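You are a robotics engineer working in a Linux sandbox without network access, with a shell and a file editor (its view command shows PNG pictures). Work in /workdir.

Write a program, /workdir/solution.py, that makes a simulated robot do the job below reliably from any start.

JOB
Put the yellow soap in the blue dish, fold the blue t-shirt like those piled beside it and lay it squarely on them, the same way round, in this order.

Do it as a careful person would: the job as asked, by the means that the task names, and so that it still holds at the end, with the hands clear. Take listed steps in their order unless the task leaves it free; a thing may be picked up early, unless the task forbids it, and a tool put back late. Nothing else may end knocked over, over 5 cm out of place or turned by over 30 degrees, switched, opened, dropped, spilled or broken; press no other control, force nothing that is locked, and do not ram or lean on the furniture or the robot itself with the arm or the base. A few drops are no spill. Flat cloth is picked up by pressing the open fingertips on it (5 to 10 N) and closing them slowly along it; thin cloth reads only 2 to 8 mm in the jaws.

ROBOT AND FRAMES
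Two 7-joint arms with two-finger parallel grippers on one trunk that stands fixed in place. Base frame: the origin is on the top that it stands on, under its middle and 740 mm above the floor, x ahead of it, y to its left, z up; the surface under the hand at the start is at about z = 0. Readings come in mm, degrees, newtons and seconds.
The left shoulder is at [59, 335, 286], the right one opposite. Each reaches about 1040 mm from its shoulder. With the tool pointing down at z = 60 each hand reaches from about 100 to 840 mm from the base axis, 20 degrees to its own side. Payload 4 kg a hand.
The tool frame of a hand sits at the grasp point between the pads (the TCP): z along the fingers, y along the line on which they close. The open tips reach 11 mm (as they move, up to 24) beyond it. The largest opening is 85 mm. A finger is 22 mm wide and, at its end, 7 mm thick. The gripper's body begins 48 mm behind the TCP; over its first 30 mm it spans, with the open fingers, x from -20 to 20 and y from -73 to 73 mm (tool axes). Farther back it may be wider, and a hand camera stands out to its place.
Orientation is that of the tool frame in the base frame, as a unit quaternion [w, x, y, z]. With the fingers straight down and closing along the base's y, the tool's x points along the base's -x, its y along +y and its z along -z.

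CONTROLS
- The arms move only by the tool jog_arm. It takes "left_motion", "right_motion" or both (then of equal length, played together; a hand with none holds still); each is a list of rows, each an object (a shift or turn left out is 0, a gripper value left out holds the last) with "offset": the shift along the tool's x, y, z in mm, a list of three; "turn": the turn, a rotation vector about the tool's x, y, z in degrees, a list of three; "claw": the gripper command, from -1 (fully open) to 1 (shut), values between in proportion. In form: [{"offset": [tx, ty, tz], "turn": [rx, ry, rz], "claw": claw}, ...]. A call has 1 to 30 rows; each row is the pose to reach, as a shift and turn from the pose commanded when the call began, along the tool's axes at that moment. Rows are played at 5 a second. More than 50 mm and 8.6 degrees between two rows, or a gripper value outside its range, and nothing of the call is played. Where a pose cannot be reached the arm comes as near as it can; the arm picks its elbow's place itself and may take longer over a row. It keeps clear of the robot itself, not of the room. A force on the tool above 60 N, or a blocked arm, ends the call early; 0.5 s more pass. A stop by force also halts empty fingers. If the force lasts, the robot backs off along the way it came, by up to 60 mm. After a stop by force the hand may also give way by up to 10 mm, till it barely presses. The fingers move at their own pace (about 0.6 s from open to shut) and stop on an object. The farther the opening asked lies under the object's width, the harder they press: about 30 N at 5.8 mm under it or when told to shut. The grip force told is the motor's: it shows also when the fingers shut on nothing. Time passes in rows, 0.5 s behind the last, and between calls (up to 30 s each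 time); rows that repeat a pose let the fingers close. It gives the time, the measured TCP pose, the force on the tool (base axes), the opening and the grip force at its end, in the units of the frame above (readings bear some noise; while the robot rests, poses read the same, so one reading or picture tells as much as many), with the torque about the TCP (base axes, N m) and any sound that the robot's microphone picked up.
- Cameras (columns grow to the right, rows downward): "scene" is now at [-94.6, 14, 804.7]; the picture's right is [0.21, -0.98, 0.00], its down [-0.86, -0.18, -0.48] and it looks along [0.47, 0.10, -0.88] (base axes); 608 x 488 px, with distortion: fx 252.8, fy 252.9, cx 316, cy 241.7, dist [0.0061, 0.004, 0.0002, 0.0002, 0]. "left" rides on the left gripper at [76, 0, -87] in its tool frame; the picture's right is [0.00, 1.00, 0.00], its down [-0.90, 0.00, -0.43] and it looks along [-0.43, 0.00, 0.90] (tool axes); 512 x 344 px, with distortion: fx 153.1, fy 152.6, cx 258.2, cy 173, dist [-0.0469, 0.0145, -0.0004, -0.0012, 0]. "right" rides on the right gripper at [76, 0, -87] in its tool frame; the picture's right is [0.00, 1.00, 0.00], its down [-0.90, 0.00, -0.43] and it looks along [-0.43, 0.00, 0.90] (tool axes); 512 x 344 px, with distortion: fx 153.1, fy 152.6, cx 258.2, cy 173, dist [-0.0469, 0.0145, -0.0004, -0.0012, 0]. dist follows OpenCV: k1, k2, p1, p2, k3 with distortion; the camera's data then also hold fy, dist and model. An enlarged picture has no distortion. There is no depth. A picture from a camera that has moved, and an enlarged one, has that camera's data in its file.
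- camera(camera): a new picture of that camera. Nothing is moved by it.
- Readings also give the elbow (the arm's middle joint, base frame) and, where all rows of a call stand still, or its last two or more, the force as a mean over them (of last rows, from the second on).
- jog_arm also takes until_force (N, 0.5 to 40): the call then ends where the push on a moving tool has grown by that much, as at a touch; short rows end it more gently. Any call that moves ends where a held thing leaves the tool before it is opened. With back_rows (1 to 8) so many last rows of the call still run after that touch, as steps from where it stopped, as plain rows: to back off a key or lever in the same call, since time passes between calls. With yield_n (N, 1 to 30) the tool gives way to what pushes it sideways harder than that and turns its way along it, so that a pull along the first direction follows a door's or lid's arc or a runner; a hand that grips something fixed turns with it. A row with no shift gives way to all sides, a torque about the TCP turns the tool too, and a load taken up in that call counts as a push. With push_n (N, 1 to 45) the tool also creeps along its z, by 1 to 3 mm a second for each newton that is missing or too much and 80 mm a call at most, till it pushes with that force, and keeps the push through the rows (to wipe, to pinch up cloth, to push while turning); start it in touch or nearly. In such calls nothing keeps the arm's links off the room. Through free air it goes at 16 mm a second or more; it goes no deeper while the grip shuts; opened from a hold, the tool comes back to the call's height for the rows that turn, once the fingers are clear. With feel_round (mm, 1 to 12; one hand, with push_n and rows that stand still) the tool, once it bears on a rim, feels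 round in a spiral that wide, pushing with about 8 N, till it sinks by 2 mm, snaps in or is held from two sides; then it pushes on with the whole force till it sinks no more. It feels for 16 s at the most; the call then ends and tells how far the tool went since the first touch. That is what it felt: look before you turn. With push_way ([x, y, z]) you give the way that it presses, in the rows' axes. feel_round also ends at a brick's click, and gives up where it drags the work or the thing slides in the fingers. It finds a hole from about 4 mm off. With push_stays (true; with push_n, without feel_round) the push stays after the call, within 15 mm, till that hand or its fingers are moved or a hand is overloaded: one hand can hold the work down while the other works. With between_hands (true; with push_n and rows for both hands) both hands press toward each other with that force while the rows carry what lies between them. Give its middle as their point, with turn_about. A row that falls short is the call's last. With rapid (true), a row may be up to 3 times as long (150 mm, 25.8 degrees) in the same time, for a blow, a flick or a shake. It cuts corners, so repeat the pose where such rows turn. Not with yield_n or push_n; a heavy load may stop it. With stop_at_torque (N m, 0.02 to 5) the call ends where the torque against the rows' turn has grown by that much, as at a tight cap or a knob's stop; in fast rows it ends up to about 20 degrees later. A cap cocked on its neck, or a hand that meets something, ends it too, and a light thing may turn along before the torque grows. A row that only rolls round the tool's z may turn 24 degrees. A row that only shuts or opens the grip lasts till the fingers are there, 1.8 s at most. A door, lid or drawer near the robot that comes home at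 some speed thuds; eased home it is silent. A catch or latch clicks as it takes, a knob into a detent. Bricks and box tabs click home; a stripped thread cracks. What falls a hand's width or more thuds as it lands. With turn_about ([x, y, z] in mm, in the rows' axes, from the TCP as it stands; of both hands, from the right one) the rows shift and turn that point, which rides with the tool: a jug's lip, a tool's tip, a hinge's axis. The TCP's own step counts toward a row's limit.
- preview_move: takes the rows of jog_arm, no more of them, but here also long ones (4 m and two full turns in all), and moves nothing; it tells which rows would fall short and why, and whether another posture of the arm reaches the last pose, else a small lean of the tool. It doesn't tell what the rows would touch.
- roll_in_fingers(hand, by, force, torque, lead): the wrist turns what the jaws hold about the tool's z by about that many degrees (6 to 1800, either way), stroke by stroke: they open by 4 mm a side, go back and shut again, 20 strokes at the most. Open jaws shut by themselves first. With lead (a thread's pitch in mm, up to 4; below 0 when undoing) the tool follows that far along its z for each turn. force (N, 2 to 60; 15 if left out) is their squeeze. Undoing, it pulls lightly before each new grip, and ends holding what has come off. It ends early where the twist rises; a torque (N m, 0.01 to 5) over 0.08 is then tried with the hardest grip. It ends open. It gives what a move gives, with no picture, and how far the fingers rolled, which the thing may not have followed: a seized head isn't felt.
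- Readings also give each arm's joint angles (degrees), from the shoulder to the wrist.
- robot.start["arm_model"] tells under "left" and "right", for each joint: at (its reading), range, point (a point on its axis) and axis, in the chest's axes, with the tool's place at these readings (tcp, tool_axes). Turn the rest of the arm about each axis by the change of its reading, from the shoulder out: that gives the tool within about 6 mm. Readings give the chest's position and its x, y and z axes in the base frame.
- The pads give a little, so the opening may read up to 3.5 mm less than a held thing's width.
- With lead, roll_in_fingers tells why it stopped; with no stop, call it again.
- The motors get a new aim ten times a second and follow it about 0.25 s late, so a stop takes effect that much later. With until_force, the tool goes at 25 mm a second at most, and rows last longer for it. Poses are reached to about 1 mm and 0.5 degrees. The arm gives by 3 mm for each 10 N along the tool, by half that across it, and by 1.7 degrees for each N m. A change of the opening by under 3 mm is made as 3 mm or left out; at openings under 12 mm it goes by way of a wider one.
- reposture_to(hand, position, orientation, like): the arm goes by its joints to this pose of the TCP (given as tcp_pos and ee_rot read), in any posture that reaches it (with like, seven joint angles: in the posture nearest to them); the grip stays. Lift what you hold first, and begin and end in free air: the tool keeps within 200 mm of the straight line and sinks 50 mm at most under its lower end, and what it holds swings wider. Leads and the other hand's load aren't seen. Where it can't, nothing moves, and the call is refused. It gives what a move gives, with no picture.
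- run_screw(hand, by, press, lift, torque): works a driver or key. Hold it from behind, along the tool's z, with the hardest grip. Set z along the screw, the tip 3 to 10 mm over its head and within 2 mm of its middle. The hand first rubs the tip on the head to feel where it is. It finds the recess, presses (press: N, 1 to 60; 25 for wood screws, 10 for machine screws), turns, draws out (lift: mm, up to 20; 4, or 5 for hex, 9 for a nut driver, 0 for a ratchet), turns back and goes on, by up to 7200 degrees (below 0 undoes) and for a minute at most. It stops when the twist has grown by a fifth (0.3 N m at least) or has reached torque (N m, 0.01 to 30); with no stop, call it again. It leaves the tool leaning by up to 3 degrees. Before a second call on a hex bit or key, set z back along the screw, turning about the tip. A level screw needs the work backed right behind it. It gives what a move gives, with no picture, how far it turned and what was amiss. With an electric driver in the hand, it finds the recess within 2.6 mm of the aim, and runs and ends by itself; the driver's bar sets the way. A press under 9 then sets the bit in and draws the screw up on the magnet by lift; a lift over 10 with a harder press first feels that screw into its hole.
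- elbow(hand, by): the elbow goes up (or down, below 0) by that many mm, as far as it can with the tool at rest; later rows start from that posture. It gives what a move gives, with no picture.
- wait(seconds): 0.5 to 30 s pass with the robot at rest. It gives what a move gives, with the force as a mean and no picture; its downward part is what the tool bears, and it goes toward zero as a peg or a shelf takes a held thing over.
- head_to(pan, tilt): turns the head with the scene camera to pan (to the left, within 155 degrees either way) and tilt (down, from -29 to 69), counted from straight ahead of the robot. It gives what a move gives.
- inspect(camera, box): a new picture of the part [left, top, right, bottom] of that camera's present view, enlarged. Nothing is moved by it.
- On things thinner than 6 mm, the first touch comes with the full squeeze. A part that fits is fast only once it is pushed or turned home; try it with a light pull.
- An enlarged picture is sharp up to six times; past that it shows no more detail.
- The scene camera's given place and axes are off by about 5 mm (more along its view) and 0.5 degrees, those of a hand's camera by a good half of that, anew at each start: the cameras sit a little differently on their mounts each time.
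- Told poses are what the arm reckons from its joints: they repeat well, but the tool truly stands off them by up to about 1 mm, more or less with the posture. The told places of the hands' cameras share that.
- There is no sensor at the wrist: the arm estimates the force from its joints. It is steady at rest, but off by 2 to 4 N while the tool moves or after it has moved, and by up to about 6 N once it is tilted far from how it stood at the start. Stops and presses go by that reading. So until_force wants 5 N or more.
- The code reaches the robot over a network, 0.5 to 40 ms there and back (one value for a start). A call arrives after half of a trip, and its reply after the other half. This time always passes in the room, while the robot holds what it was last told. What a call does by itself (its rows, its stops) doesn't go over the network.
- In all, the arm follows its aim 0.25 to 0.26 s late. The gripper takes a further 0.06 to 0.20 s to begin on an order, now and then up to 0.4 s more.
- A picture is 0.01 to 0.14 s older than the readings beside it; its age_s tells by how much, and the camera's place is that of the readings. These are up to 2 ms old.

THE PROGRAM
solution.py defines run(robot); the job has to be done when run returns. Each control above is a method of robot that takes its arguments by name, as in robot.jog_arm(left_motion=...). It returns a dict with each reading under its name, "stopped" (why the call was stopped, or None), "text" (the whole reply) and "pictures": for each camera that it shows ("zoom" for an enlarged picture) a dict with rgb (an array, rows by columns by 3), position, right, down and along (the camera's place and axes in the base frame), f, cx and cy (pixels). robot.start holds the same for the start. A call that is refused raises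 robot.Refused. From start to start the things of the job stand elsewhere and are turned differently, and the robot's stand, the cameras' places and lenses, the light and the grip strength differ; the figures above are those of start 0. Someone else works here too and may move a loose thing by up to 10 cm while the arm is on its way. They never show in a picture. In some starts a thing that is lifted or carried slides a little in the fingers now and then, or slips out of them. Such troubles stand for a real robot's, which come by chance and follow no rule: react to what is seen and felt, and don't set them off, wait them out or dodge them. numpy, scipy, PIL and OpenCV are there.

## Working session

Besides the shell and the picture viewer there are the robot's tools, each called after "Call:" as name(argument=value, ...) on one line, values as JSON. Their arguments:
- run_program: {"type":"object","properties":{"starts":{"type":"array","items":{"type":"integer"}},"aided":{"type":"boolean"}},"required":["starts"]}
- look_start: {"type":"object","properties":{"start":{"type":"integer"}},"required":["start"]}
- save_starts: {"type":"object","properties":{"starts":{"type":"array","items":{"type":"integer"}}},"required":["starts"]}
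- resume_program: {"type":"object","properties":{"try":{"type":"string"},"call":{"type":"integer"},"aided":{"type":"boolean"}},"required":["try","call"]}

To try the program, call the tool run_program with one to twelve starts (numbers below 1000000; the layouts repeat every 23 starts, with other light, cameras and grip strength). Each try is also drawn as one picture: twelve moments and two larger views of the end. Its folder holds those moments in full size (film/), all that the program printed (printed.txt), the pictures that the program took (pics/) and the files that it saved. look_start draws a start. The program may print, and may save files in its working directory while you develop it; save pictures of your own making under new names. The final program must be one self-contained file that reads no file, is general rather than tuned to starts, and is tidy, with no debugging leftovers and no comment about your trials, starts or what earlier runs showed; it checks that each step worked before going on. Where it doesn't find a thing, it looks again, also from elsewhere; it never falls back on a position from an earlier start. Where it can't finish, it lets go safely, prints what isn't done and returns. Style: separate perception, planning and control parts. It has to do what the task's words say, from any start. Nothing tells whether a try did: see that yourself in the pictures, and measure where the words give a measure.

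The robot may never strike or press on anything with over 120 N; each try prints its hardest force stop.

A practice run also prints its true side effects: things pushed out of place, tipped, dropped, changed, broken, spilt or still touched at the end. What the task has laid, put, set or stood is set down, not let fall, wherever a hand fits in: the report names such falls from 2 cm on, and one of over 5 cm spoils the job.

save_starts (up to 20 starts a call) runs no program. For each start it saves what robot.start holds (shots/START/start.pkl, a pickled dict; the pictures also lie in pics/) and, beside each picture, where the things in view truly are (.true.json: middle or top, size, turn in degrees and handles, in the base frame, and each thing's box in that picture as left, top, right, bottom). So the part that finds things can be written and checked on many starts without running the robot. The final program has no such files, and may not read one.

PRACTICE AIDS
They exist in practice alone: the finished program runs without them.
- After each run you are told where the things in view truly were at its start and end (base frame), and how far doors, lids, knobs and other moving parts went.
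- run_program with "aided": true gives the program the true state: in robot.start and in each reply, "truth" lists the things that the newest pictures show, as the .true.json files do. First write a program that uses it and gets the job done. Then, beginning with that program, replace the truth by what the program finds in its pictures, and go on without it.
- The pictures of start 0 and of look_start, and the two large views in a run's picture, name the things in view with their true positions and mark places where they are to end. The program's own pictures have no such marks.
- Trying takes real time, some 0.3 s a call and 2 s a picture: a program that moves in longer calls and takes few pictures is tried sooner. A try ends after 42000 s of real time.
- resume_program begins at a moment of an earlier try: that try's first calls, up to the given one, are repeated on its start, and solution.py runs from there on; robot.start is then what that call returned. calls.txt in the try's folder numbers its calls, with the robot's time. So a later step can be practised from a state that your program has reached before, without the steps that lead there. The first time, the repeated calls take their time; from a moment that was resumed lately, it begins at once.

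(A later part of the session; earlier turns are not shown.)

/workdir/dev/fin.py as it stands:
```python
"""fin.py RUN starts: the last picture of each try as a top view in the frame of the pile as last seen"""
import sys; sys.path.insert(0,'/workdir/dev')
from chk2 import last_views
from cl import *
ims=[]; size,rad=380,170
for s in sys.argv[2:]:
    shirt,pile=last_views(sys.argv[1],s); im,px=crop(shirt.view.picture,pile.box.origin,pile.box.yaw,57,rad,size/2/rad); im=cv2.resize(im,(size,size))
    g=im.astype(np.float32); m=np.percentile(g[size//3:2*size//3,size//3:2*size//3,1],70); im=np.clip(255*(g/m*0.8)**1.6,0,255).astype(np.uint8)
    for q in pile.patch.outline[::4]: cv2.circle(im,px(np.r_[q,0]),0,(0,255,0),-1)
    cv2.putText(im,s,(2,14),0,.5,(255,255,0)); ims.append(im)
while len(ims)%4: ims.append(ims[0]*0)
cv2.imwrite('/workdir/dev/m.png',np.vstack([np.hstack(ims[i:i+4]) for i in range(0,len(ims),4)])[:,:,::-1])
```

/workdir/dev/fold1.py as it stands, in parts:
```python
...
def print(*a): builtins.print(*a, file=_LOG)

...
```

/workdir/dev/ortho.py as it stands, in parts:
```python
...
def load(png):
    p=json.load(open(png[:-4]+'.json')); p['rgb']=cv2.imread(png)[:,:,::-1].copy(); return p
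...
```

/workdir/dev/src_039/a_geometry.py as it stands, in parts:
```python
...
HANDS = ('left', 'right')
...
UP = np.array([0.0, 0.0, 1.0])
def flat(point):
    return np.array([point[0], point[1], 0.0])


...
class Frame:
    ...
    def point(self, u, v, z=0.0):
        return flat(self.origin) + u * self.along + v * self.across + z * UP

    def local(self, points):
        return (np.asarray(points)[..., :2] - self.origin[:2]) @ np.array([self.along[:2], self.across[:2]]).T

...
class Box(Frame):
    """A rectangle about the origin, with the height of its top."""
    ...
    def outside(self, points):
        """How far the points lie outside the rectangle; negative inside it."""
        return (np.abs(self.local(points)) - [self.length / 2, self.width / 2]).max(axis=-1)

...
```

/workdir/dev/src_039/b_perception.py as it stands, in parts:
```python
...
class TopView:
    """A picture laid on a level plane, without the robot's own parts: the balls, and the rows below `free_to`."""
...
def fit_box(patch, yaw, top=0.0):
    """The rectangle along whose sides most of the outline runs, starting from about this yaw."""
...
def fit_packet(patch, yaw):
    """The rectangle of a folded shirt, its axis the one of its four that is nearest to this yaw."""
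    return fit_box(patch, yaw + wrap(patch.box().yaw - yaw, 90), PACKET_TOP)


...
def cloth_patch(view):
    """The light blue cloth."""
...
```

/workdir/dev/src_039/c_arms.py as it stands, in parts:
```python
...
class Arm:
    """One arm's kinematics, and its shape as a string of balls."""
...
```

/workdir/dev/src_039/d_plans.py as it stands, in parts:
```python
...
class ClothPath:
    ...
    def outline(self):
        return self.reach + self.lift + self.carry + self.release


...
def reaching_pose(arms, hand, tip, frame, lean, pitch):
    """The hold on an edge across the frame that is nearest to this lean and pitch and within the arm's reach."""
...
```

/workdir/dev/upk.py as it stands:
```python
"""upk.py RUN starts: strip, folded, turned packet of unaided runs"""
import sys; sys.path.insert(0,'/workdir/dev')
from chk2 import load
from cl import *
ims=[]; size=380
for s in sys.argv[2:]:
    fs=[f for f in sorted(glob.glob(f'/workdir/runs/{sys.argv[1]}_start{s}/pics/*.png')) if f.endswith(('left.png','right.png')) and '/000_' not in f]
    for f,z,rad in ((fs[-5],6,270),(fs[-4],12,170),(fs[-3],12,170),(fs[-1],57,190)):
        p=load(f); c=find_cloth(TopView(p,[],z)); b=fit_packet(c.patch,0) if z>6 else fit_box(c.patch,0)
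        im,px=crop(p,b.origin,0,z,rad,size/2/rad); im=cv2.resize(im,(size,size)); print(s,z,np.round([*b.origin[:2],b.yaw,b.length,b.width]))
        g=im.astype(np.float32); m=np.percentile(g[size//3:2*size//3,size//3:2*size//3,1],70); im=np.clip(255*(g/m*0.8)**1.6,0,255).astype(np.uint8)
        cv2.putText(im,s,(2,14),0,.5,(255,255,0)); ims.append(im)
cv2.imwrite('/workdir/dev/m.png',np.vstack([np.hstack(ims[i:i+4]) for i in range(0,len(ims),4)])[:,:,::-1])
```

Call:
run_program(starts=[224,225,226,227,228,229,230,231,232,233,234,235])

```text
start 224: the program ran to its end; ended at 351 s after 122 calls; force stops 0; side effects: none; picture: runs/039_start224/film.png
truly, at the start (base frame, mm): yellow soap middle [522.0, 422.0, 15.0], turned 103.0 degrees; stain soap dish top [495.0, 570.0, 4.0], turned 90.0 degrees; blue t-shirt middle [301.0, 69.0, 2.0], its own corners (two of the hem, then the upper outer ends) [[547.0, 269.0, 2.0], [573.0, -94.0, 3.0], [193.0, -213.0, 3.0], [155.0, 334.0, 3.0]], the middle of its top edge [78.0, 54.0, 2.0], 100% lying open; blue dish middle [495.0, 570.0, 11.0], turned 90.0 degrees; folded red t-shirt middle [247.0, 552.0, 31.0], turned 113.0 degrees; folded white t-shirt middle [244.0, 558.0, 10.0], turned 111.0 degrees
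truly, at the end (base frame, mm): yellow soap middle [495.0, 569.0, 19.0], turned 180.0 degrees; stain soap dish top [495.0, 570.0, 4.0], turned 90.0 degrees; blue t-shirt middle [249.0, 559.0, 54.0], its own corners (two of the hem, then the upper outer ends) [[158.0, 451.0, 47.0], [125.0, 558.0, 51.0], [225.0, 506.0, 59.0], [182.0, 601.0, 51.0]], the middle of its top edge [135.0, 519.0, 48.0], 27% lying open; folded red t-shirt middle [247.0, 552.0, 31.0], turned 113.0 degrees; blue dish middle [495.0, 570.0, 11.0], turned 90.0 degrees; folded white t-shirt middle [244.0, 558.0, 10.0], turned 111.0 degrees

start 225: the program ran to its end; ended at 345 s after 121 calls; force stops 0; side effects: none; picture: runs/039_start225/film.png
truly, at the start (base frame, mm): yellow soap middle [520.0, 395.0, 15.0], turned 102.0 degrees; stain soap dish top [495.0, 570.0, 4.0], turned 90.0 degrees; blue t-shirt middle [301.0, 69.0, 2.0], its own corners (two of the hem, then the upper outer ends) [[547.0, 270.0, 2.0], [573.0, -94.0, 3.0], [194.0, -213.0, 3.0], [155.0, 334.0, 3.0]], the middle of its top edge [78.0, 54.0, 2.0], 100% lying open; blue dish middle [495.0, 570.0, 11.0], turned 90.0 degrees; folded red t-shirt middle [238.0, 541.0, 31.0], turned 101.0 degrees; folded white t-shirt middle [235.0, 543.0, 10.0], turned 99.0 degrees
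truly, at the end (base frame, mm): yellow soap middle [496.0, 567.0, 19.0], turned -180.0 degrees; stain soap dish top [495.0, 570.0, 4.0], turned 90.0 degrees; blue t-shirt middle [250.0, 541.0, 55.0], its own corners (two of the hem, then the upper outer ends) [[158.0, 492.0, 60.0], [135.0, 587.0, 46.0], [204.0, 480.0, 65.0], [191.0, 602.0, 52.0]], the middle of its top edge [129.0, 497.0, 42.0], 26% lying open; folded red t-shirt middle [238.0, 541.0, 31.0], turned 101.0 degrees; blue dish middle [495.0, 570.0, 11.0], turned 90.0 degrees; folded white t-shirt middle [235.0, 543.0, 10.0], turned 99.0 degrees
Not done: laying the t-shirt squarely on the pile (a part of it sticks out).

start 226: the program ran to its end; ended at 349 s after 123 calls; force stops 0; side effects: none; picture: runs/039_start226/film.png
truly, at the start (base frame, mm): yellow soap middle [530.0, 360.0, 15.0], turned 65.0 degrees; stain soap dish top [495.0, 570.0, 4.0], turned 90.0 degrees; blue t-shirt middle [301.0, 69.0, 2.0], its own corners (two of the hem, then the upper outer ends) [[547.0, 270.0, 2.0], [573.0, -94.0, 3.0], [194.0, -213.0, 3.0], [155.0, 334.0, 3.0]], the middle of its top edge [78.0, 54.0, 2.0], 100% lying open; blue dish middle [495.0, 570.0, 11.0], turned 90.0 degrees; folded red t-shirt middle [248.0, 544.0, 31.0], turned 105.0 degrees; folded white t-shirt middle [246.0, 546.0, 10.0], turned 103.0 degrees
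truly, at the end (base frame, mm): yellow soap middle [498.0, 568.0, 19.0], turned -180.0 degrees; stain soap dish top [496.0, 570.0, 4.0], turned 90.0 degrees; blue t-shirt middle [258.0, 545.0, 56.0], its own corners (two of the hem, then the upper outer ends) [[167.0, 468.0, 62.0], [150.0, 577.0, 47.0], [219.0, 495.0, 65.0], [196.0, 577.0, 57.0]], the middle of its top edge [143.0, 510.0, 43.0], 26% lying open; folded red t-shirt middle [248.0, 544.0, 31.0], turned 105.0 degrees; blue dish middle [496.0, 570.0, 11.0], turned 90.0 degrees; folded white t-shirt middle [246.0, 546.0, 10.0], turned 103.0 degrees

start 227: the program ran to its end; ended at 360 s after 121 calls; force stops 0; side effects: none; picture: runs/039_start227/film.png
truly, at the start (base frame, mm): yellow soap middle [452.0, 440.0, 15.0], turned 101.0 degrees; stain soap dish top [495.0, 570.0, 4.0], turned 90.0 degrees; blue t-shirt middle [301.0, 69.0, 2.0], its own corners (two of the hem, then the upper outer ends) [[547.0, 270.0, 2.0], [573.0, -94.0, 3.0], [194.0, -213.0, 3.0], [155.0, 334.0, 3.0]], the middle of its top edge [78.0, 54.0, 2.0], 100% lying open; blue dish middle [495.0, 570.0, 11.0], turned 90.0 degrees; folded red t-shirt middle [205.0, 520.0, 31.0], turned 89.0 degrees; folded white t-shirt middle [208.0, 529.0, 10.0], turned 87.0 degrees
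truly, at the end (base frame, mm): yellow soap middle [499.0, 566.0, 19.0], turned -180.0 degrees; stain soap dish top [496.0, 570.0, 4.0], turned 90.0 degrees; blue t-shirt middle [214.0, 517.0, 55.0], its own corners (two of the hem, then the upper outer ends) [[104.0, 469.0, 49.0], [122.0, 548.0, 51.0], [164.0, 469.0, 66.0], [167.0, 562.0, 54.0]], the middle of its top edge [89.0, 510.0, 42.0], 27% lying open; blue dish middle [496.0, 570.0, 11.0], turned 90.0 degrees; folded red t-shirt middle [205.0, 520.0, 31.0], turned 89.0 degrees; folded white t-shirt middle [208.0, 529.0, 10.0], turned 87.0 degrees

start 228: the program ran to its end; ended at 359 s after 121 calls; force stops 0; side effects: none; picture: runs/039_start228/film.png
truly, at the start (base frame, mm): yellow soap middle [493.0, 418.0, 15.0], turned 85.0 degrees; stain soap dish top [495.0, 570.0, 4.0], turned 90.0 degrees; blue t-shirt middle [301.0, 69.0, 2.0], its own corners (two of the hem, then the upper outer ends) [[547.0, 269.0, 2.0], [573.0, -94.0, 3.0], [193.0, -213.0, 3.0], [155.0, 334.0, 3.0]], the middle of its top edge [78.0, 54.0, 2.0], 100% lying open; blue dish middle [495.0, 570.0, 11.0], turned 90.0 degrees; folded red t-shirt middle [207.0, 522.0, 31.0], turned 81.0 degrees; folded white t-shirt middle [210.0, 537.0, 10.0], turned 78.0 degrees
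truly, at the end (base frame, mm): yellow soap middle [496.0, 567.0, 19.0], turned 180.0 degrees; stain soap dish top [495.0, 570.0, 4.0], turned 90.0 degrees; blue t-shirt middle [215.0, 516.0, 56.0], its own corners (two of the hem, then the upper outer ends) [[90.0, 466.0, 46.0], [133.0, 574.0, 47.0], [158.0, 482.0, 67.0], [182.0, 574.0, 54.0]], the middle of its top edge [88.0, 523.0, 42.0], 26% lying open; blue dish middle [495.0, 570.0, 11.0], turned 90.0 degrees; folded red t-shirt middle [207.0, 522.0, 31.0], turned 81.0 degrees; folded white t-shirt middle [210.0, 537.0, 10.0], turned 78.0 degrees

start 229: the program ran to its end; ended at 357 s after 123 calls; force stops 0; side effects: none; picture: runs/039_start229/film.png
truly, at the start (base frame, mm): yellow soap middle [471.0, 406.0, 15.0], turned 125.0 degrees; stain soap dish top [495.0, 570.0, 4.0], turned 90.0 degrees; blue t-shirt middle [301.0, 69.0, 2.0], its own corners (two of the hem, then the upper outer ends) [[547.0, 269.0, 2.0], [573.0, -94.0, 3.0], [193.0, -213.0, 3.0], [155.0, 334.0, 3.0]], the middle of its top edge [78.0, 54.0, 2.0], 100% lying open; folded red t-shirt middle [249.0, 484.0, 31.0], turned 87.0 degrees; folded white t-shirt middle [252.0, 495.0, 10.0], turned 84.0 degrees
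truly, at the end (base frame, mm): yellow soap middle [499.0, 567.0, 19.0], turned -180.0 degrees; stain soap dish top [497.0, 570.0, 4.0], turned 90.0 degrees; blue t-shirt middle [257.0, 487.0, 56.0], its own corners (two of the hem, then the upper outer ends) [[152.0, 458.0, 54.0], [166.0, 551.0, 46.0], [213.0, 434.0, 66.0], [219.0, 549.0, 68.0]], the middle of its top edge [130.0, 498.0, 40.0], 26% lying open; folded red t-shirt middle [249.0, 484.0, 31.0], turned 87.0 degrees; folded white t-shirt middle [252.0, 495.0, 10.0], turned 84.0 degrees; blue dish middle [497.0, 570.0, 11.0], turned 90.0 degrees

start 230: the program ran to its end; ended at 364 s after 123 calls; force stops 0; side effects: none; picture: runs/039_start230/film.png
truly, at the start (base frame, mm): yellow soap middle [492.0, 411.0, 15.0], turned 65.0 degrees; stain soap dish top [495.0, 570.0, 4.0], turned 90.0 degrees; blue t-shirt middle [301.0, 69.0, 2.0], its own corners (two of the hem, then the upper outer ends) [[547.0, 269.0, 2.0], [573.0, -94.0, 3.0], [193.0, -213.0, 3.0], [155.0, 334.0, 3.0]], the middle of its top edge [78.0, 54.0, 2.0], 100% lying open; blue dish middle [495.0, 570.0, 11.0], turned 90.0 degrees; folded red t-shirt middle [199.0, 526.0, 31.0], turned 95.0 degrees; folded white t-shirt middle [197.0, 531.0, 10.0], turned 92.0 degrees
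truly, at the end (base frame, mm): yellow soap middle [495.0, 566.0, 19.0], turned -180.0 degrees; stain soap dish top [495.0, 570.0, 4.0], turned 90.0 degrees; blue t-shirt middle [206.0, 527.0, 56.0], its own corners (two of the hem, then the upper outer ends) [[93.0, 474.0, 49.0], [117.0, 566.0, 48.0], [155.0, 481.0, 72.0], [162.0, 564.0, 58.0]], the middle of its top edge [83.0, 524.0, 43.0], 26% lying open; blue dish middle [495.0, 570.0, 11.0], turned 90.0 degrees; folded red t-shirt middle [199.0, 526.0, 31.0], turned 95.0 degrees; folded white t-shirt middle [197.0, 531.0, 10.0], turned 92.0 degrees

start 231: the program ran to its end; ended at 351 s after 121 calls; force stops 0; side effects: none; picture: runs/039_start231/film.png
truly, at the start (base frame, mm): yellow soap middle [456.0, 457.0, 15.0], turned 105.0 degrees; stain soap dish top [495.0, 570.0, 4.0], turned 90.0 degrees; blue t-shirt middle [301.0, 69.0, 2.0], its own corners (two of the hem, then the upper outer ends) [[547.0, 270.0, 2.0], [573.0, -94.0, 3.0], [194.0, -213.0, 3.0], [155.0, 334.0, 3.0]], the middle of its top edge [78.0, 54.0, 2.0], 100% lying open; blue dish middle [495.0, 570.0, 11.0], turned 90.0 degrees; folded red t-shirt middle [230.0, 545.0, 31.0], turned 98.0 degrees; folded white t-shirt middle [228.0, 548.0, 10.0], turned 96.0 degrees
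truly, at the end (base frame, mm): yellow soap middle [496.0, 570.0, 19.0], turned -180.0 degrees; stain soap dish top [495.0, 570.0, 4.0], turned 90.0 degrees; blue t-shirt middle [233.0, 544.0, 56.0], its own corners (two of the hem, then the upper outer ends) [[139.0, 481.0, 60.0], [141.0, 607.0, 51.0], [185.0, 499.0, 70.0], [169.0, 567.0, 49.0]], the middle of its top edge [110.0, 528.0, 38.0], 27% lying open; folded red t-shirt middle [230.0, 545.0, 31.0], turned 98.0 degrees; blue dish middle [495.0, 570.0, 11.0], turned 90.0 degrees; folded white t-shirt middle [228.0, 548.0, 10.0], turned 96.0 degrees

start 232: the program ran to its end; ended at 343 s after 121 calls; force stops 0; side effects: none; picture: runs/039_start232/film.png
truly, at the start (base frame, mm): yellow soap middle [479.0, 376.0, 15.0], turned 100.0 degrees; stain soap dish top [495.0, 570.0, 4.0], turned 90.0 degrees; blue t-shirt middle [301.0, 69.0, 2.0], its own corners (two of the hem, then the upper outer ends) [[547.0, 269.0, 2.0], [573.0, -94.0, 3.0], [193.0, -213.0, 3.0], [155.0, 334.0, 3.0]], the middle of its top edge [78.0, 54.0, 2.0], 100% lying open; blue dish middle [495.0, 570.0, 11.0], turned 90.0 degrees; folded red t-shirt middle [266.0, 541.0, 31.0], turned 76.0 degrees; folded white t-shirt middle [270.0, 552.0, 10.0], turned 73.0 degrees
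truly, at the end (base frame, mm): yellow soap middle [494.0, 570.0, 19.0], turned -180.0 degrees; stain soap dish top [495.0, 570.0, 4.0], turned 90.0 degrees; blue t-shirt middle [268.0, 541.0, 55.0], its own corners (two of the hem, then the upper outer ends) [[135.0, 500.0, 50.0], [181.0, 612.0, 46.0], [207.0, 524.0, 65.0], [224.0, 615.0, 61.0]], the middle of its top edge [159.0, 581.0, 43.0], 27% lying open; folded red t-shirt middle [266.0, 541.0, 31.0], turned 76.0 degrees; folded white t-shirt middle [270.0, 552.0, 10.0], turned 73.0 degrees; blue dish middle [495.0, 570.0, 11.0], turned 90.0 degrees

start 233: the program ran to its end; ended at 355 s after 121 calls; force stops 0; side effects: none; picture: runs/039_start233/film.png
truly, at the start (base frame, mm): yellow soap middle [528.0, 432.0, 15.0], turned 123.0 degrees; stain soap dish top [495.0, 570.0, 4.0], turned 90.0 degrees; blue t-shirt middle [301.0, 69.0, 2.0], its own corners (two of the hem, then the upper outer ends) [[547.0, 270.0, 2.0], [573.0, -94.0, 3.0], [194.0, -213.0, 3.0], [155.0, 334.0, 3.0]], the middle of its top edge [78.0, 54.0, 2.0], 100% lying open; blue dish middle [495.0, 570.0, 11.0], turned 90.0 degrees; folded red t-shirt middle [264.0, 534.0, 31.0], turned 68.0 degrees; folded white t-shirt middle [269.0, 538.0, 10.0], turned 66.0 degrees
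truly, at the end (base frame, mm): yellow soap middle [492.0, 570.0, 19.0], turned -180.0 degrees; stain soap dish top [493.0, 570.0, 4.0], turned 90.0 degrees; blue t-shirt middle [266.0, 529.0, 55.0], its own corners (two of the hem, then the upper outer ends) [[149.0, 510.0, 64.0], [187.0, 615.0, 50.0], [204.0, 503.0, 66.0], [238.0, 597.0, 54.0]], the middle of its top edge [148.0, 567.0, 41.0], 27% lying open; folded red t-shirt middle [264.0, 534.0, 31.0], turned 68.0 degrees; folded white t-shirt middle [269.0, 538.0, 10.0], turned 66.0 degrees; blue dish middle [493.0, 570.0, 11.0], turned 90.0 degrees

start 234: the program ran to its end; ended at 361 s after 122 calls; force stops 0; side effects: none; picture: runs/039_start234/film.png
truly, at the start (base frame, mm): yellow soap middle [401.0, 341.0, 15.0], turned 95.0 degrees; stain soap dish top [495.0, 570.0, 4.0], turned 90.0 degrees; blue t-shirt middle [301.0, 69.0, 2.0], its own corners (two of the hem, then the upper outer ends) [[547.0, 269.0, 2.0], [573.0, -94.0, 3.0], [193.0, -213.0, 3.0], [155.0, 334.0, 3.0]], the middle of its top edge [78.0, 54.0, 2.0], 100% lying open; blue dish middle [495.0, 570.0, 11.0], turned 90.0 degrees; folded red t-shirt middle [231.0, 537.0, 31.0], turned 82.0 degrees; folded white t-shirt middle [234.0, 552.0, 10.0], turned 79.0 degrees
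truly, at the end (base frame, mm): yellow soap middle [500.0, 567.0, 19.0], turned -180.0 degrees; stain soap dish top [498.0, 570.0, 4.0], turned 90.0 degrees; blue t-shirt middle [248.0, 535.0, 54.0], its own corners (two of the hem, then the upper outer ends) [[134.0, 529.0, 53.0], [146.0, 594.0, 47.0], [202.0, 482.0, 63.0], [219.0, 600.0, 51.0]], the middle of its top edge [121.0, 538.0, 45.0], 26% lying open; folded red t-shirt middle [231.0, 537.0, 31.0], turned 82.0 degrees; blue dish middle [498.0, 570.0, 11.0], turned 90.0 degrees; folded white t-shirt middle [234.0, 552.0, 10.0], turned 79.0 degrees

start 235: the program ran to its end; ended at 359 s after 123 calls; force stops 0; side effects: none; picture: runs/039_start235/film.png
truly, at the start (base frame, mm): yellow soap middle [496.0, 413.0, 15.0], turned 75.0 degrees; stain soap dish top [495.0, 570.0, 4.0], turned 90.0 degrees; blue t-shirt middle [301.0, 69.0, 2.0], its own corners (two of the hem, then the upper outer ends) [[547.0, 270.0, 2.0], [573.0, -94.0, 3.0], [194.0, -213.0, 3.0], [155.0, 334.0, 3.0]], the middle of its top edge [78.0, 54.0, 2.0], 100% lying open; folded red t-shirt middle [248.0, 542.0, 31.0], turned 122.0 degrees; folded white t-shirt middle [246.0, 550.0, 10.0], turned 119.0 degrees; blue dish middle [495.0, 570.0, 11.0], turned 90.0 degrees
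truly, at the end (base frame, mm): yellow soap middle [492.0, 572.0, 19.0], turned 180.0 degrees; stain soap dish top [494.0, 570.0, 4.0], turned 90.0 degrees; blue t-shirt middle [261.0, 549.0, 54.0], its own corners (two of the hem, then the upper outer ends) [[213.0, 428.0, 51.0], [158.0, 518.0, 48.0], [254.0, 483.0, 57.0], [186.0, 570.0, 52.0]], the middle of its top edge [141.0, 490.0, 43.0], 28% lying open; folded red t-shirt middle [248.0, 542.0, 31.0], turned 122.0 degrees; blue dish middle [494.0, 570.0, 11.0], turned 90.0 degrees; folded white t-shirt middle [246.0, 550.0, 10.0], turned 119.0 degrees
```

```bash
cd /workdir; python dev/chk2.py 039 $(seq 224 235); python dev/yawe.py 039; python dev/fin.py 039 $(seq 224 235); cp dev/m.png dev/final_039.png
```

```text
224 pile [236, 214] low [-11, 6] high [9, 5] size [19, -1] fit [240, 204] [6, -5] yaw -3 stick 7 None
225 pile [230, 210] low [-5, 0] high [9, -5] size [14, -5] fit [228, 187] [1, -18] yaw 6 stick 15 None
226 pile [236, 216] low [-1, 0] high [8, 0] size [9, 0] fit [235, 207] [2, -3] yaw 0 stick 4 None
227 pile [236, 216] low [-11, -11] high [11, 0] size [22, 11] fit [245, 213] [11, 1] yaw 3 stick 8 None
228 pile [238, 215] low [-10, -8] high [8, -1] size [18, 6] fit [243, 205] [9, -6] yaw 4 stick 6 None
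229 pile [233, 212] low [-6, 10] high [5, 0] size [10, -10] fit [234, 194] [4, -13] yaw -2 stick 4 None
230 pile [237, 215] low [-6, 4] high [5, 2] size [11, -2] fit [237, 204] [4, -6] yaw -1 stick 5 None
231 pile [240, 217] low [-7, -5] high [1, 0] size [8, 5] fit [240, 212] [3, 0] yaw 0 stick 7 None
232 pile [235, 213] low [-13, -5] high [11, 8] size [24, 12] fit [244, 209] [13, 1] yaw -1 stick 9 None
233 pile [237, 213] low [-8, -5] high [1, -3] size [10, 2] fit [238, 202] [5, -7] yaw 3 stick 9 None
234 pile [235, 211] low [-3, 2] high [9, -5] size [12, -7] fit [234, 194] [3, -12] yaw 2 stick 6 None
235 pile [236, 216] low [-7, -13] high [12, -7] size [19, 6] fit [244, 206] [11, -4] yaw 1 stick 14 None
lost run start pileyaw lean0 lean | yawerr frontL frontR midfront midback collar_v tipL tipR
0.00 039  233   -23    28    28     3   117   119    -0    -5   -12  -126  -122
0.00 039  228   -10    24    28     4   122   126     3    -8   -18  -128  -118
0.00 039  234    -9    28    30     2   124   126     5    -3   -13  -119  -110
0.00 039  232   -14    32    30    -1   128   117    -4     1    13  -126  -130
0.03 039  227    -2    28    32     3   125   126     7    -7    -8  -129  -117
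0.03 039  229    -4    24    28    -2   120   117    -1     5     7  -116  -122
0.06 039  230     3    30    36    -1   122   117     1     2     1  -121  -124
0.26 039  231     7    34    42     0   119   117     2    -3    -4  -127  -125
0.33 039  225    10    36    42     6   120   118     1    -3   -25  -120  -110
0.53 039  226    14    34    42     0   125   121    -1    -2    -8  -119  -119
0.78 039  224    22    32    40    -3   125   114     2     5    11  -124  -128
0.94 039  235    30    28    34     1   128   126     3   -10     8  -124  -125
```

View /workdir/dev/final_039.png

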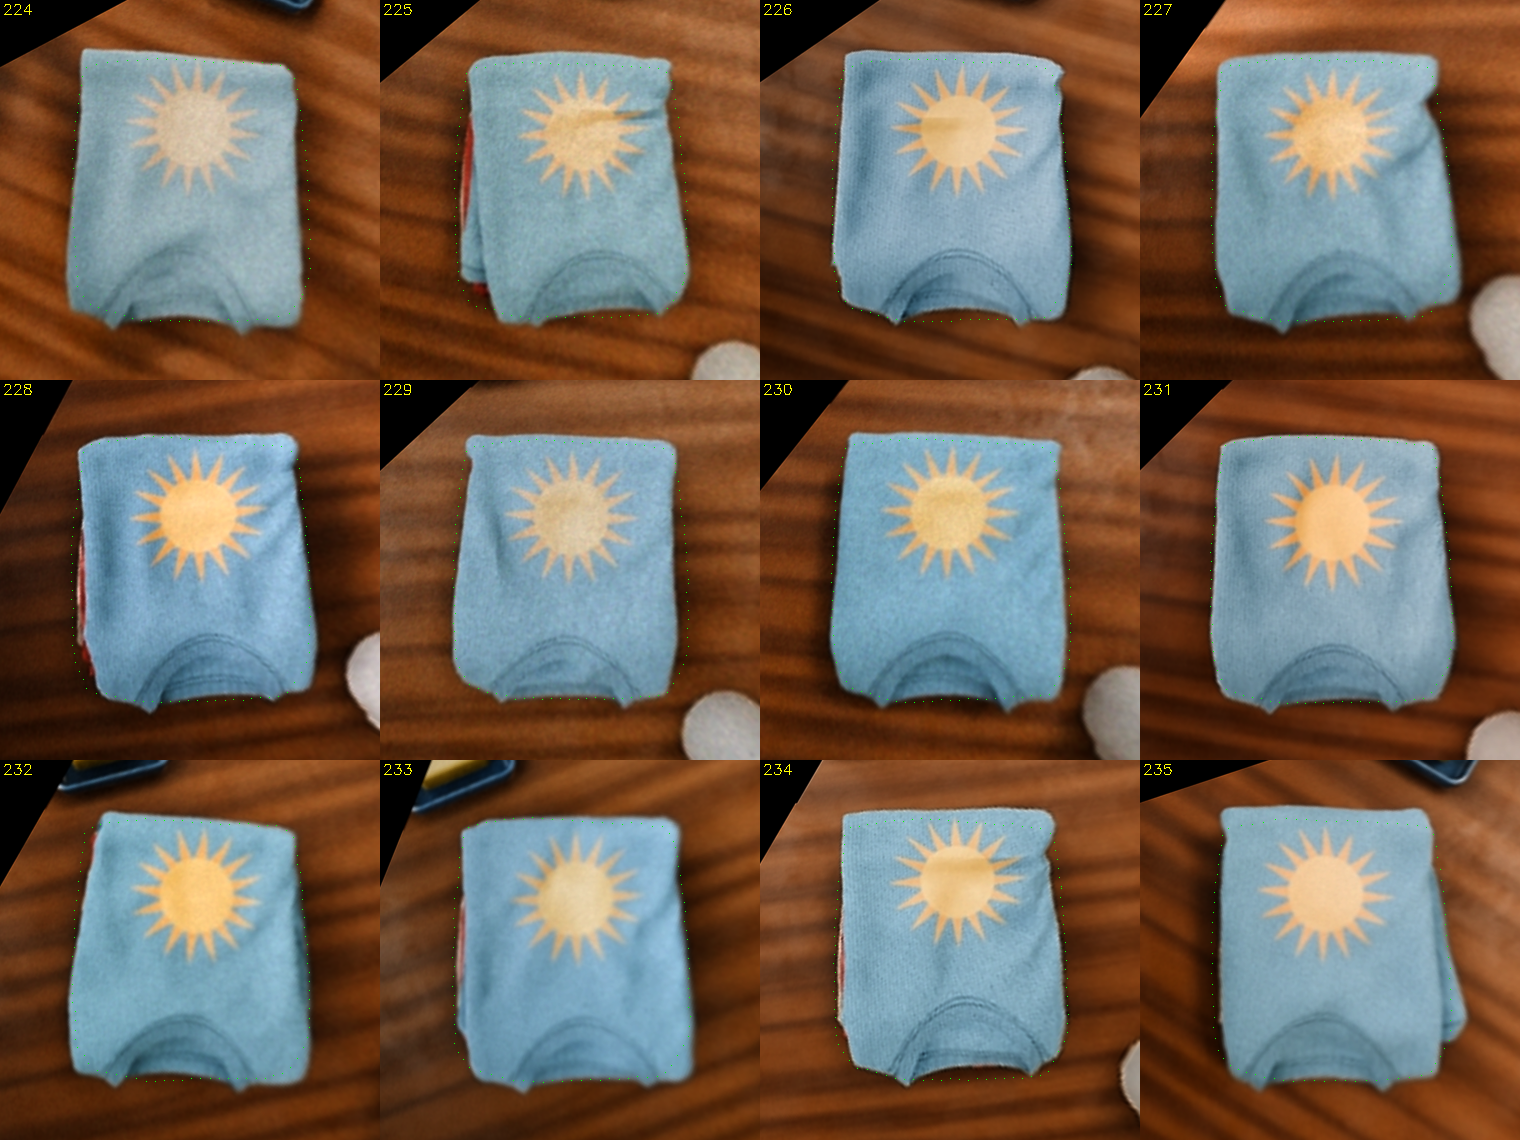

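```bash
cd /workdir; python dev/upk.py 039 225 235 227 228
```

```text
225 6 [312.   7.   5. 478. 179.]
225 12 [228.   4.   5. 233. 182.]
225 12 [426.  99.  -3. 233. 178.]
225 57 [234. 537.  16. 228. 187.]
235 6 [325.  10.   3. 485. 191.]
235 12 [240.  19.   5. 235. 192.]
235 12 [438. 101.  -4. 235. 189.]
235 57 [255. 545.  31. 244. 206.]
227 6 [328.  19.   2. 486. 199.]
227 12 [247.  22.   2. 241. 201.]
227 12 [440. 104.  -4. 239. 194.]
227 57 [210. 524.   1. 245. 213.]
228 6 [328.   8.   5. 484. 198.]
228 12 [243.   6.   6. 237. 198.]
228 12 [444.  94.  -4. 237. 195.]
228 57 [216. 521.  -6. 243. 205.]
```

View /workdir/dev/m.png

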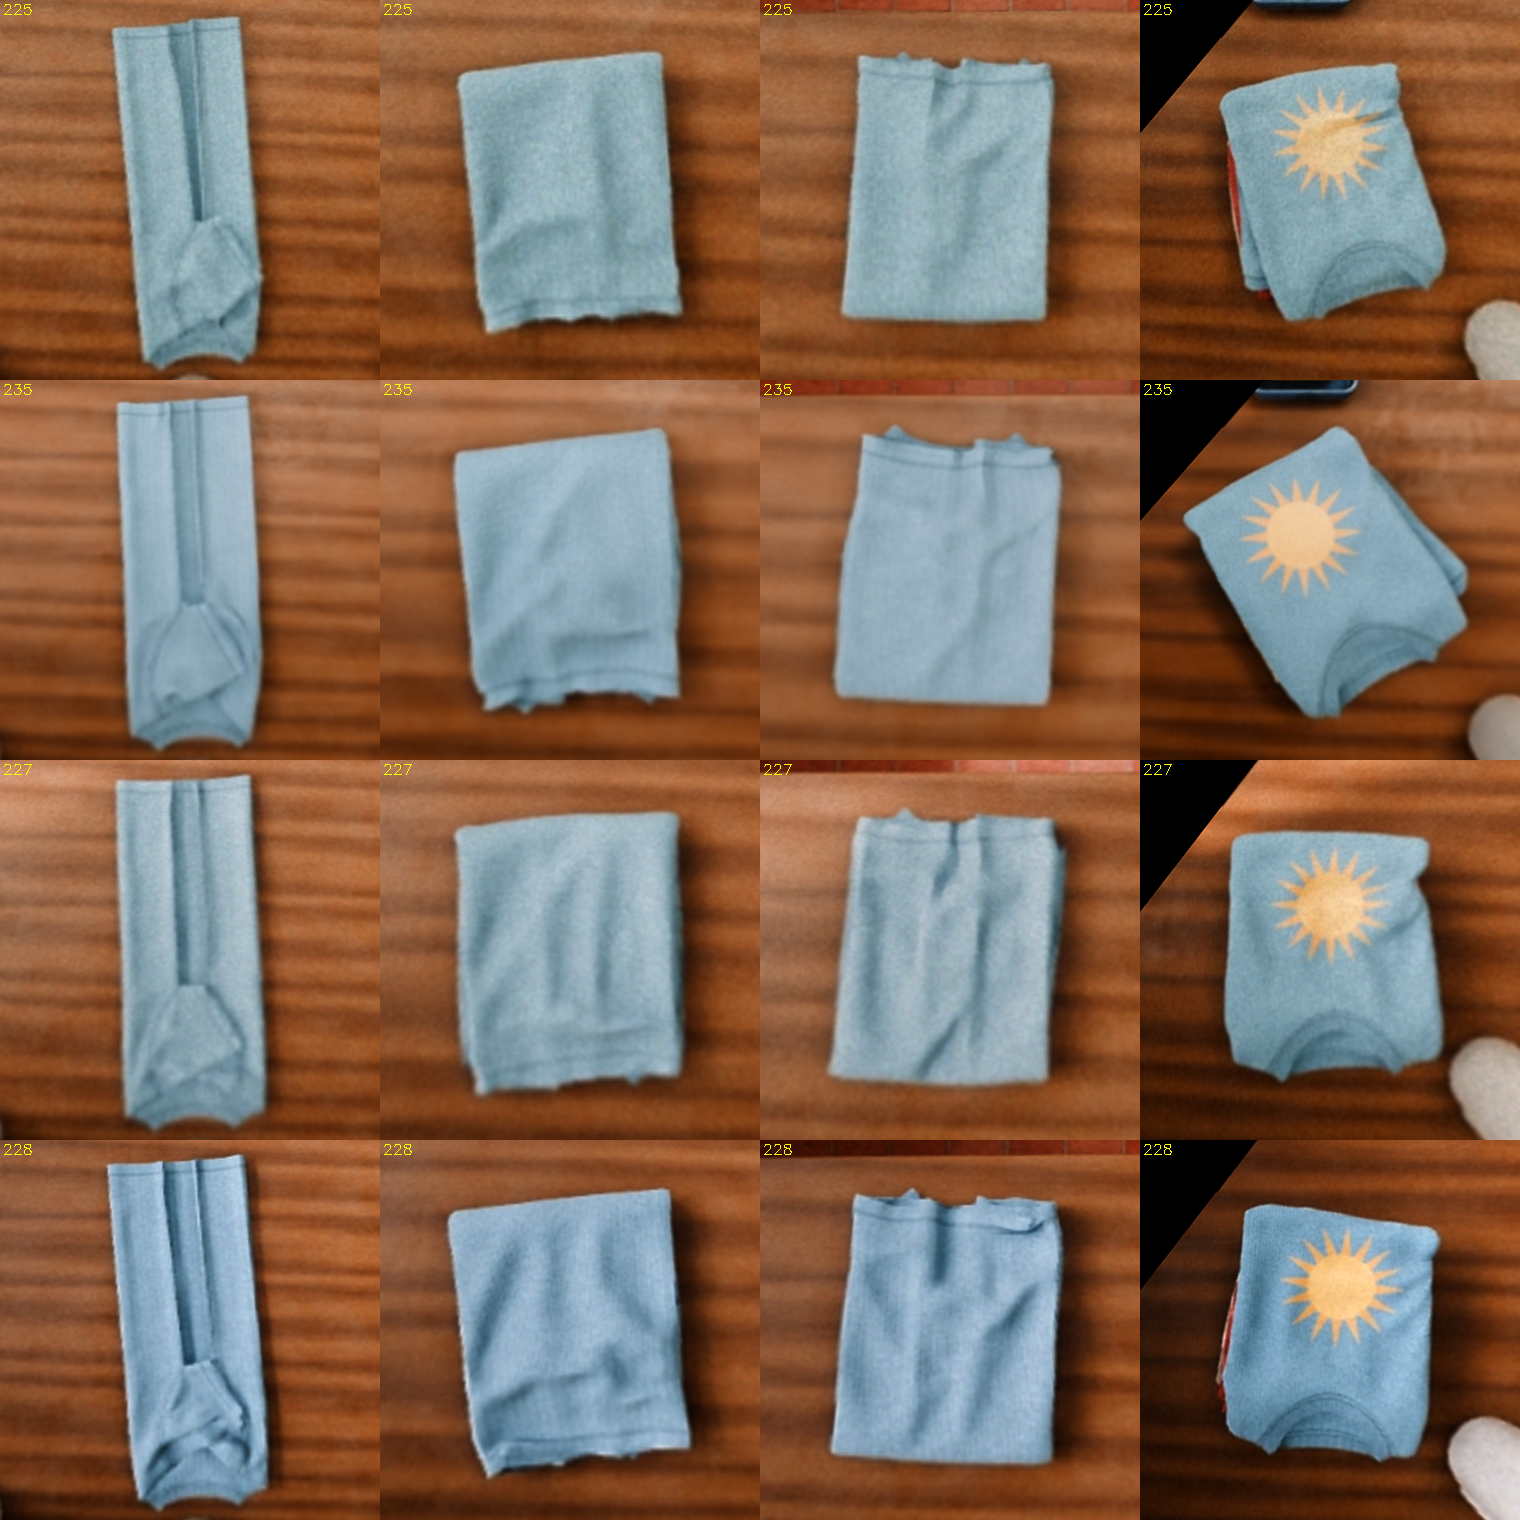

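```bash
cd /workdir; cat > dev/shear.py <<'E'
"""shear.py RUN...: hem against neck, sideways, on the table and on the pile"""
import sys, glob, pickle, re
sys.path.insert(0,'/workdir/dev')
from cl import *
exec(open('/workdir/src/c_arms.py').read()+open('/workdir/src/d_plans.py').read())
st=pickle.load(open('/workdir/shots/0/start.pkl','rb')); arms={h:Arm(st,h) for h in HANDS}
A=[]
for run in sys.argv[1:]:
  for d in sorted(glob.glob(f'/workdir/runs/{run}_start*')):
    fs=sorted(glob.glob(d+'/cloth*.pkl'),key=lambda f:int(f.split('cloth')[-1][:-4]))
    if len(fs)<6: continue
    D=[pickle.load(open(f,'rb')) for f in fs]; k=[i for i,x in enumerate(D) if x['height']>40]
    if not k: continue
    k=k[0]; row=[int(run),int(d.split('start')[-1])]
    pi=D[k]['truth']['folded red t-shirt']; P=Box(flat(pi['centre']),pi['yaw']-90,233,210,41)
    for j,flip in ((k-2,1),(k-1,-1),(k,1)):
        t=D[j]['truth']['blue t-shirt']; patch=cloth_patch(TopView(D[j]['picture'],D[j]['balls'],D[j]['height']))
        F=P if j==k else fit_packet(patch,0); O=F.local(np.array(t['own_corners'])); n=F.local(np.array(t['neck']))
        s=-1 if j==k-2 else 1
        o=F.local(patch.outline); e=1 if j!=k-1 else -1
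        fr=lambda v:np.abs(o[(np.abs(o[:,1]-v)<15)&(e*o[:,0]>0),0]).mean()
        hl,hr=sorted(O[:2],key=lambda q:-s*q[1])
        row+=[s*O[:2,1].mean(),s*n[1],s*(fr(60)-fr(-60)),e*(hl[0]-hr[0])]
    p0=reaching_pose(arms,'right',P.point(-125,-60,285),P,28,0); p1=reaching_pose(arms,'right',P.point(92,-60,64),P,28,30)
    row+=[P.yaw,*(math.degrees(math.asin(-p.rotation.apply(UP)@P.along)) for p in (p0,p1))]
    A.append(row)
A=np.array(A); np.save('/tmp/shear.npy',A); np.set_printoptions(precision=2,suppress=True,linewidth=220)
names='hem0 neck0 edge0 hemskew0 hem1 neck1 edge1 hemskew1 hem2 neck2 edge2 hemskew2 yaw pitch0 pitch1'.split()
X=A[:,2:]; print(len(A)); print('mean',dict(zip(names,X.mean(0).round(1).tolist()))); print('sd',dict(zip(names,X.std(0).round(1).tolist())))
rel=[X[:,i]-X[:,i+1] for i in (0,4,8)]; print('rel mean',[r.mean().round(1) for r in rel],'sd',[r.std().round(1) for r in rel])
for nm,y in (('rel2',rel[2]),('rel2-rel1',rel[2]-rel[1]),('hem2',X[:,8]),('neck2',X[:,9])):
    print(nm,{n:round(np.corrcoef(y,x)[0,1],2) for n,x in zip(names+['rel0','rel1'],[*X.T,rel[0],rel[1]]) if not n.endswith('2')})
E
python dev/shear.py 022 023 027 029 2>&1 | sed 's/np.float64//g'
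```

```text
48
mean {'hem0': 4.3, 'neck0': -3.2, 'edge0': 1.0, 'hemskew0': 1.6, 'hem1': 1.8, 'neck1': -3.7, 'edge1': 2.7, 'hemskew1': 4.5, 'hem2': -3.4, 'neck2': -2.2, 'edge2': 2.4, 'hemskew2': 18.1, 'yaw': 4.7, 'pitch0': 23.6, 'pitch1': 7.9}
sd {'hem0': 4.2, 'neck0': 5.6, 'edge0': 1.6, 'hemskew0': 4.8, 'hem1': 4.4, 'neck1': 4.7, 'edge1': 1.9, 'hemskew1': 5.2, 'hem2': 9.4, 'neck2': 11.5, 'edge2': 5.7, 'hemskew2': 11.5, 'yaw': 18.7, 'pitch0': 18.4, 'pitch1': 17.6}
rel mean [(7.5), (5.5), (-1.2)] sd [(6.8), (6.9), (14.2)]
rel2 {'hem0': (0.04), 'neck0': (-0.71), 'edge0': (0.3), 'hemskew0': (0.15), 'hem1': (0.32), 'neck1': (-0.61), 'edge1': (-0.01), 'hemskew1': (0.2), 'yaw': (0.14), 'pitch0': (0.04), 'pitch1': (-0.01), 'rel0': (0.61), 'rel1': (0.62)}
rel2-rel1 {'hem0': (-0.25), 'neck0': (-0.39), 'edge0': (0.31), 'hemskew0': (0.15), 'hem1': (-0.05), 'neck1': (-0.29), 'edge1': (0.03), 'hemskew1': (0.26), 'yaw': (0.18), 'pitch0': (0.01), 'pitch1': (-0.05), 'rel0': (0.17), 'rel1': (0.16)}
hem2 {'hem0': (0.14), 'neck0': (-0.28), 'edge0': (-0.05), 'hemskew0': (0.01), 'hem1': (0.29), 'neck1': (-0.17), 'edge1': (-0.15), 'hemskew1': (0.09), 'yaw': (0.07), 'pitch0': (0.26), 'pitch1': (0.11), 'rel0': (0.32), 'rel1': (0.3)}
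neck2 {'hem0': (0.06), 'neck0': (0.65), 'edge0': (-0.41), 'hemskew0': (-0.19), 'hem1': (-0.16), 'neck1': (0.62), 'edge1': (-0.11), 'hemskew1': (-0.17), 'yaw': (-0.12), 'pitch0': (0.17), 'pitch1': (0.11), 'rel0': (-0.5), 'rel1': (-0.52)}
```

```bash
cd /workdir; cat > dev/shear2.py <<'E'
"""shear2.py RUN...: what in the strip foretells where hem and neck end on the pile"""
import sys, glob, pickle, re
sys.path.insert(0,'/workdir/dev')
from cl import *
A=[]
for run in sys.argv[1:]:
  for d in sorted(glob.glob(f'/workdir/runs/{run}_start*')):
    fs=sorted(glob.glob(d+'/cloth*.pkl'),key=lambda f:int(f.split('cloth')[-1][:-4]))
    D=[pickle.load(open(f,'rb')) for f in fs]; k=[i for i,x in enumerate(D) if x['height']>40]
    if not k or k[0]!=5: continue
    row=[int(run),int(d.split('start')[-1])]
    pi=D[5]['truth']['folded red t-shirt']; P=Box(flat(pi['centre']),pi['yaw']-90,233,210,41)
    for j in (2,3,4,5):
        t=D[j]['truth']['blue t-shirt']; patch=cloth_patch(TopView(D[j]['picture'],D[j]['balls'],D[j]['height']))
        F=P if j==5 else fit_box(patch,3) if j==2 else fit_packet(patch,0); O=F.local(np.array(t['own_corners'])); n=F.local(np.array(t['neck']))
        s=-1 if j<4 else 1; o=F.local(patch.outline)
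        def sides(u):
            m=np.abs(o[:,0]-u)<15; return np.array([o[m&(o[:,1]>0),1].mean(),o[m&(o[:,1]<0),1].mean()])
        row+=[s*O[:2,1].mean(),s*n[1],abs(O[0,1]-O[1,1]),s*O[2:,1].mean()]
        if j==2: row+=[s*sides(u).mean() for u in (-190,-100,0,100,200)]+[F.width]
        if j==5: b=fit_packet(patch,P.yaw); row+=[b.outside(patch.outline[b.local(patch.outline)[:,0]>-b.length/2]).max(),b.yaw-P.yaw,np.ptp(sides(-60)),np.ptp(sides(80))]
    A.append(row)
A=np.array(A); np.save('/tmp/shear2.npy',A)
N='hemS neckS gapS slvS m-190 m-100 m0 m100 m200 widthS hemF neckF gapF slvF hemT neckT gapT slvT hemP neckP gapP slvP stick yawerr wback wfront'.split(); X=dict(zip(N,A[:,2:].T))
print(len(A)); print(*[f'{n} {x.mean():.1f}±{x.std():.1f}' for n,x in X.items()],sep=' | ')
X['relP']=X['hemP']-X['neckP']; X['relS']=X['hemS']-X['neckS']; X['relF']=X['hemF']-X['neckF']; X['dF']=X['relF']-X['relS']; X['dT']=X['hemT']-X['neckT']-X['relF']; X['shear']=X['relP']-X['relS']
print(*[f'{n} {X[n].mean():.1f}±{X[n].std():.1f}' for n in ('relS','relF','dF','dT','relP','shear')],sep=' | ')
for y in ('relP','shear','hemP','neckP','gapP','stick','yawerr'):
    print(y,*[f'{n}:{c:.2f}' for n,x in X.items() if n!=y and abs(c:=np.corrcoef(X[y],x)[0,1])>0.3])
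E
python dev/shear2.py 022 023 027 029
```

```text
48
hemS 1.8±2.9 | neckS -5.5±5.4 | gapS 46.6±9.7 | slvS 3.4±4.7 | m-190 -2.3±1.9 | m-100 0.6±0.7 | m0 0.6±0.5 | m100 -0.0±0.4 | m200 0.6±1.1 | widthS 200.1±6.3 | hemF 4.3±4.2 | neckF -3.2±5.6 | gapF 55.0±9.7 | slvF 4.3±4.5 | hemT 1.8±4.4 | neckT -3.7±4.7 | gapT 49.4±8.6 | slvT 4.2±5.0 | hemP -3.4±9.4 | neckP -2.2±11.5 | gapP 115.0±19.0 | slvP 0.7±6.0 | stick 6.9±2.4 | yawerr -0.2±2.5 | wback 214.9±11.3 | wfront 198.0±7.5
relS 7.3±6.8 | relF 7.5±6.8 | dF 0.2±3.9 | dT -2.1±1.4 | relP -1.2±14.2 | shear -8.5±11.3
relP neckS:-0.69 neckF:-0.71 hemT:0.32 neckT:-0.61 slvT:0.43 hemP:0.59 neckP:-0.75 yawerr:0.49 relS:0.62 relF:0.61 shear:0.88
shear neckS:-0.31 neckF:-0.39 neckT:-0.32 hemP:0.59 neckP:-0.61 yawerr:0.37 relP:0.88
hemP slvP:0.39 relP:0.59 relF:0.32 shear:0.59
neckP neckS:0.63 neckF:0.65 neckT:0.62 slvT:-0.37 yawerr:-0.80 relP:-0.75 relS:-0.55 relF:-0.50 shear:-0.61
gapP gapS:0.47 widthS:0.43 gapF:0.46 gapT:0.52 stick:0.35 wback:0.59 wfront:0.43
stick gapP:0.35 wback:0.49
yawerr neckS:-0.44 gapS:0.31 slvS:0.31 neckF:-0.43 neckT:-0.44 slvT:0.30 neckP:-0.80 relP:0.49 relS:0.40 relF:0.32 shear:0.37
```

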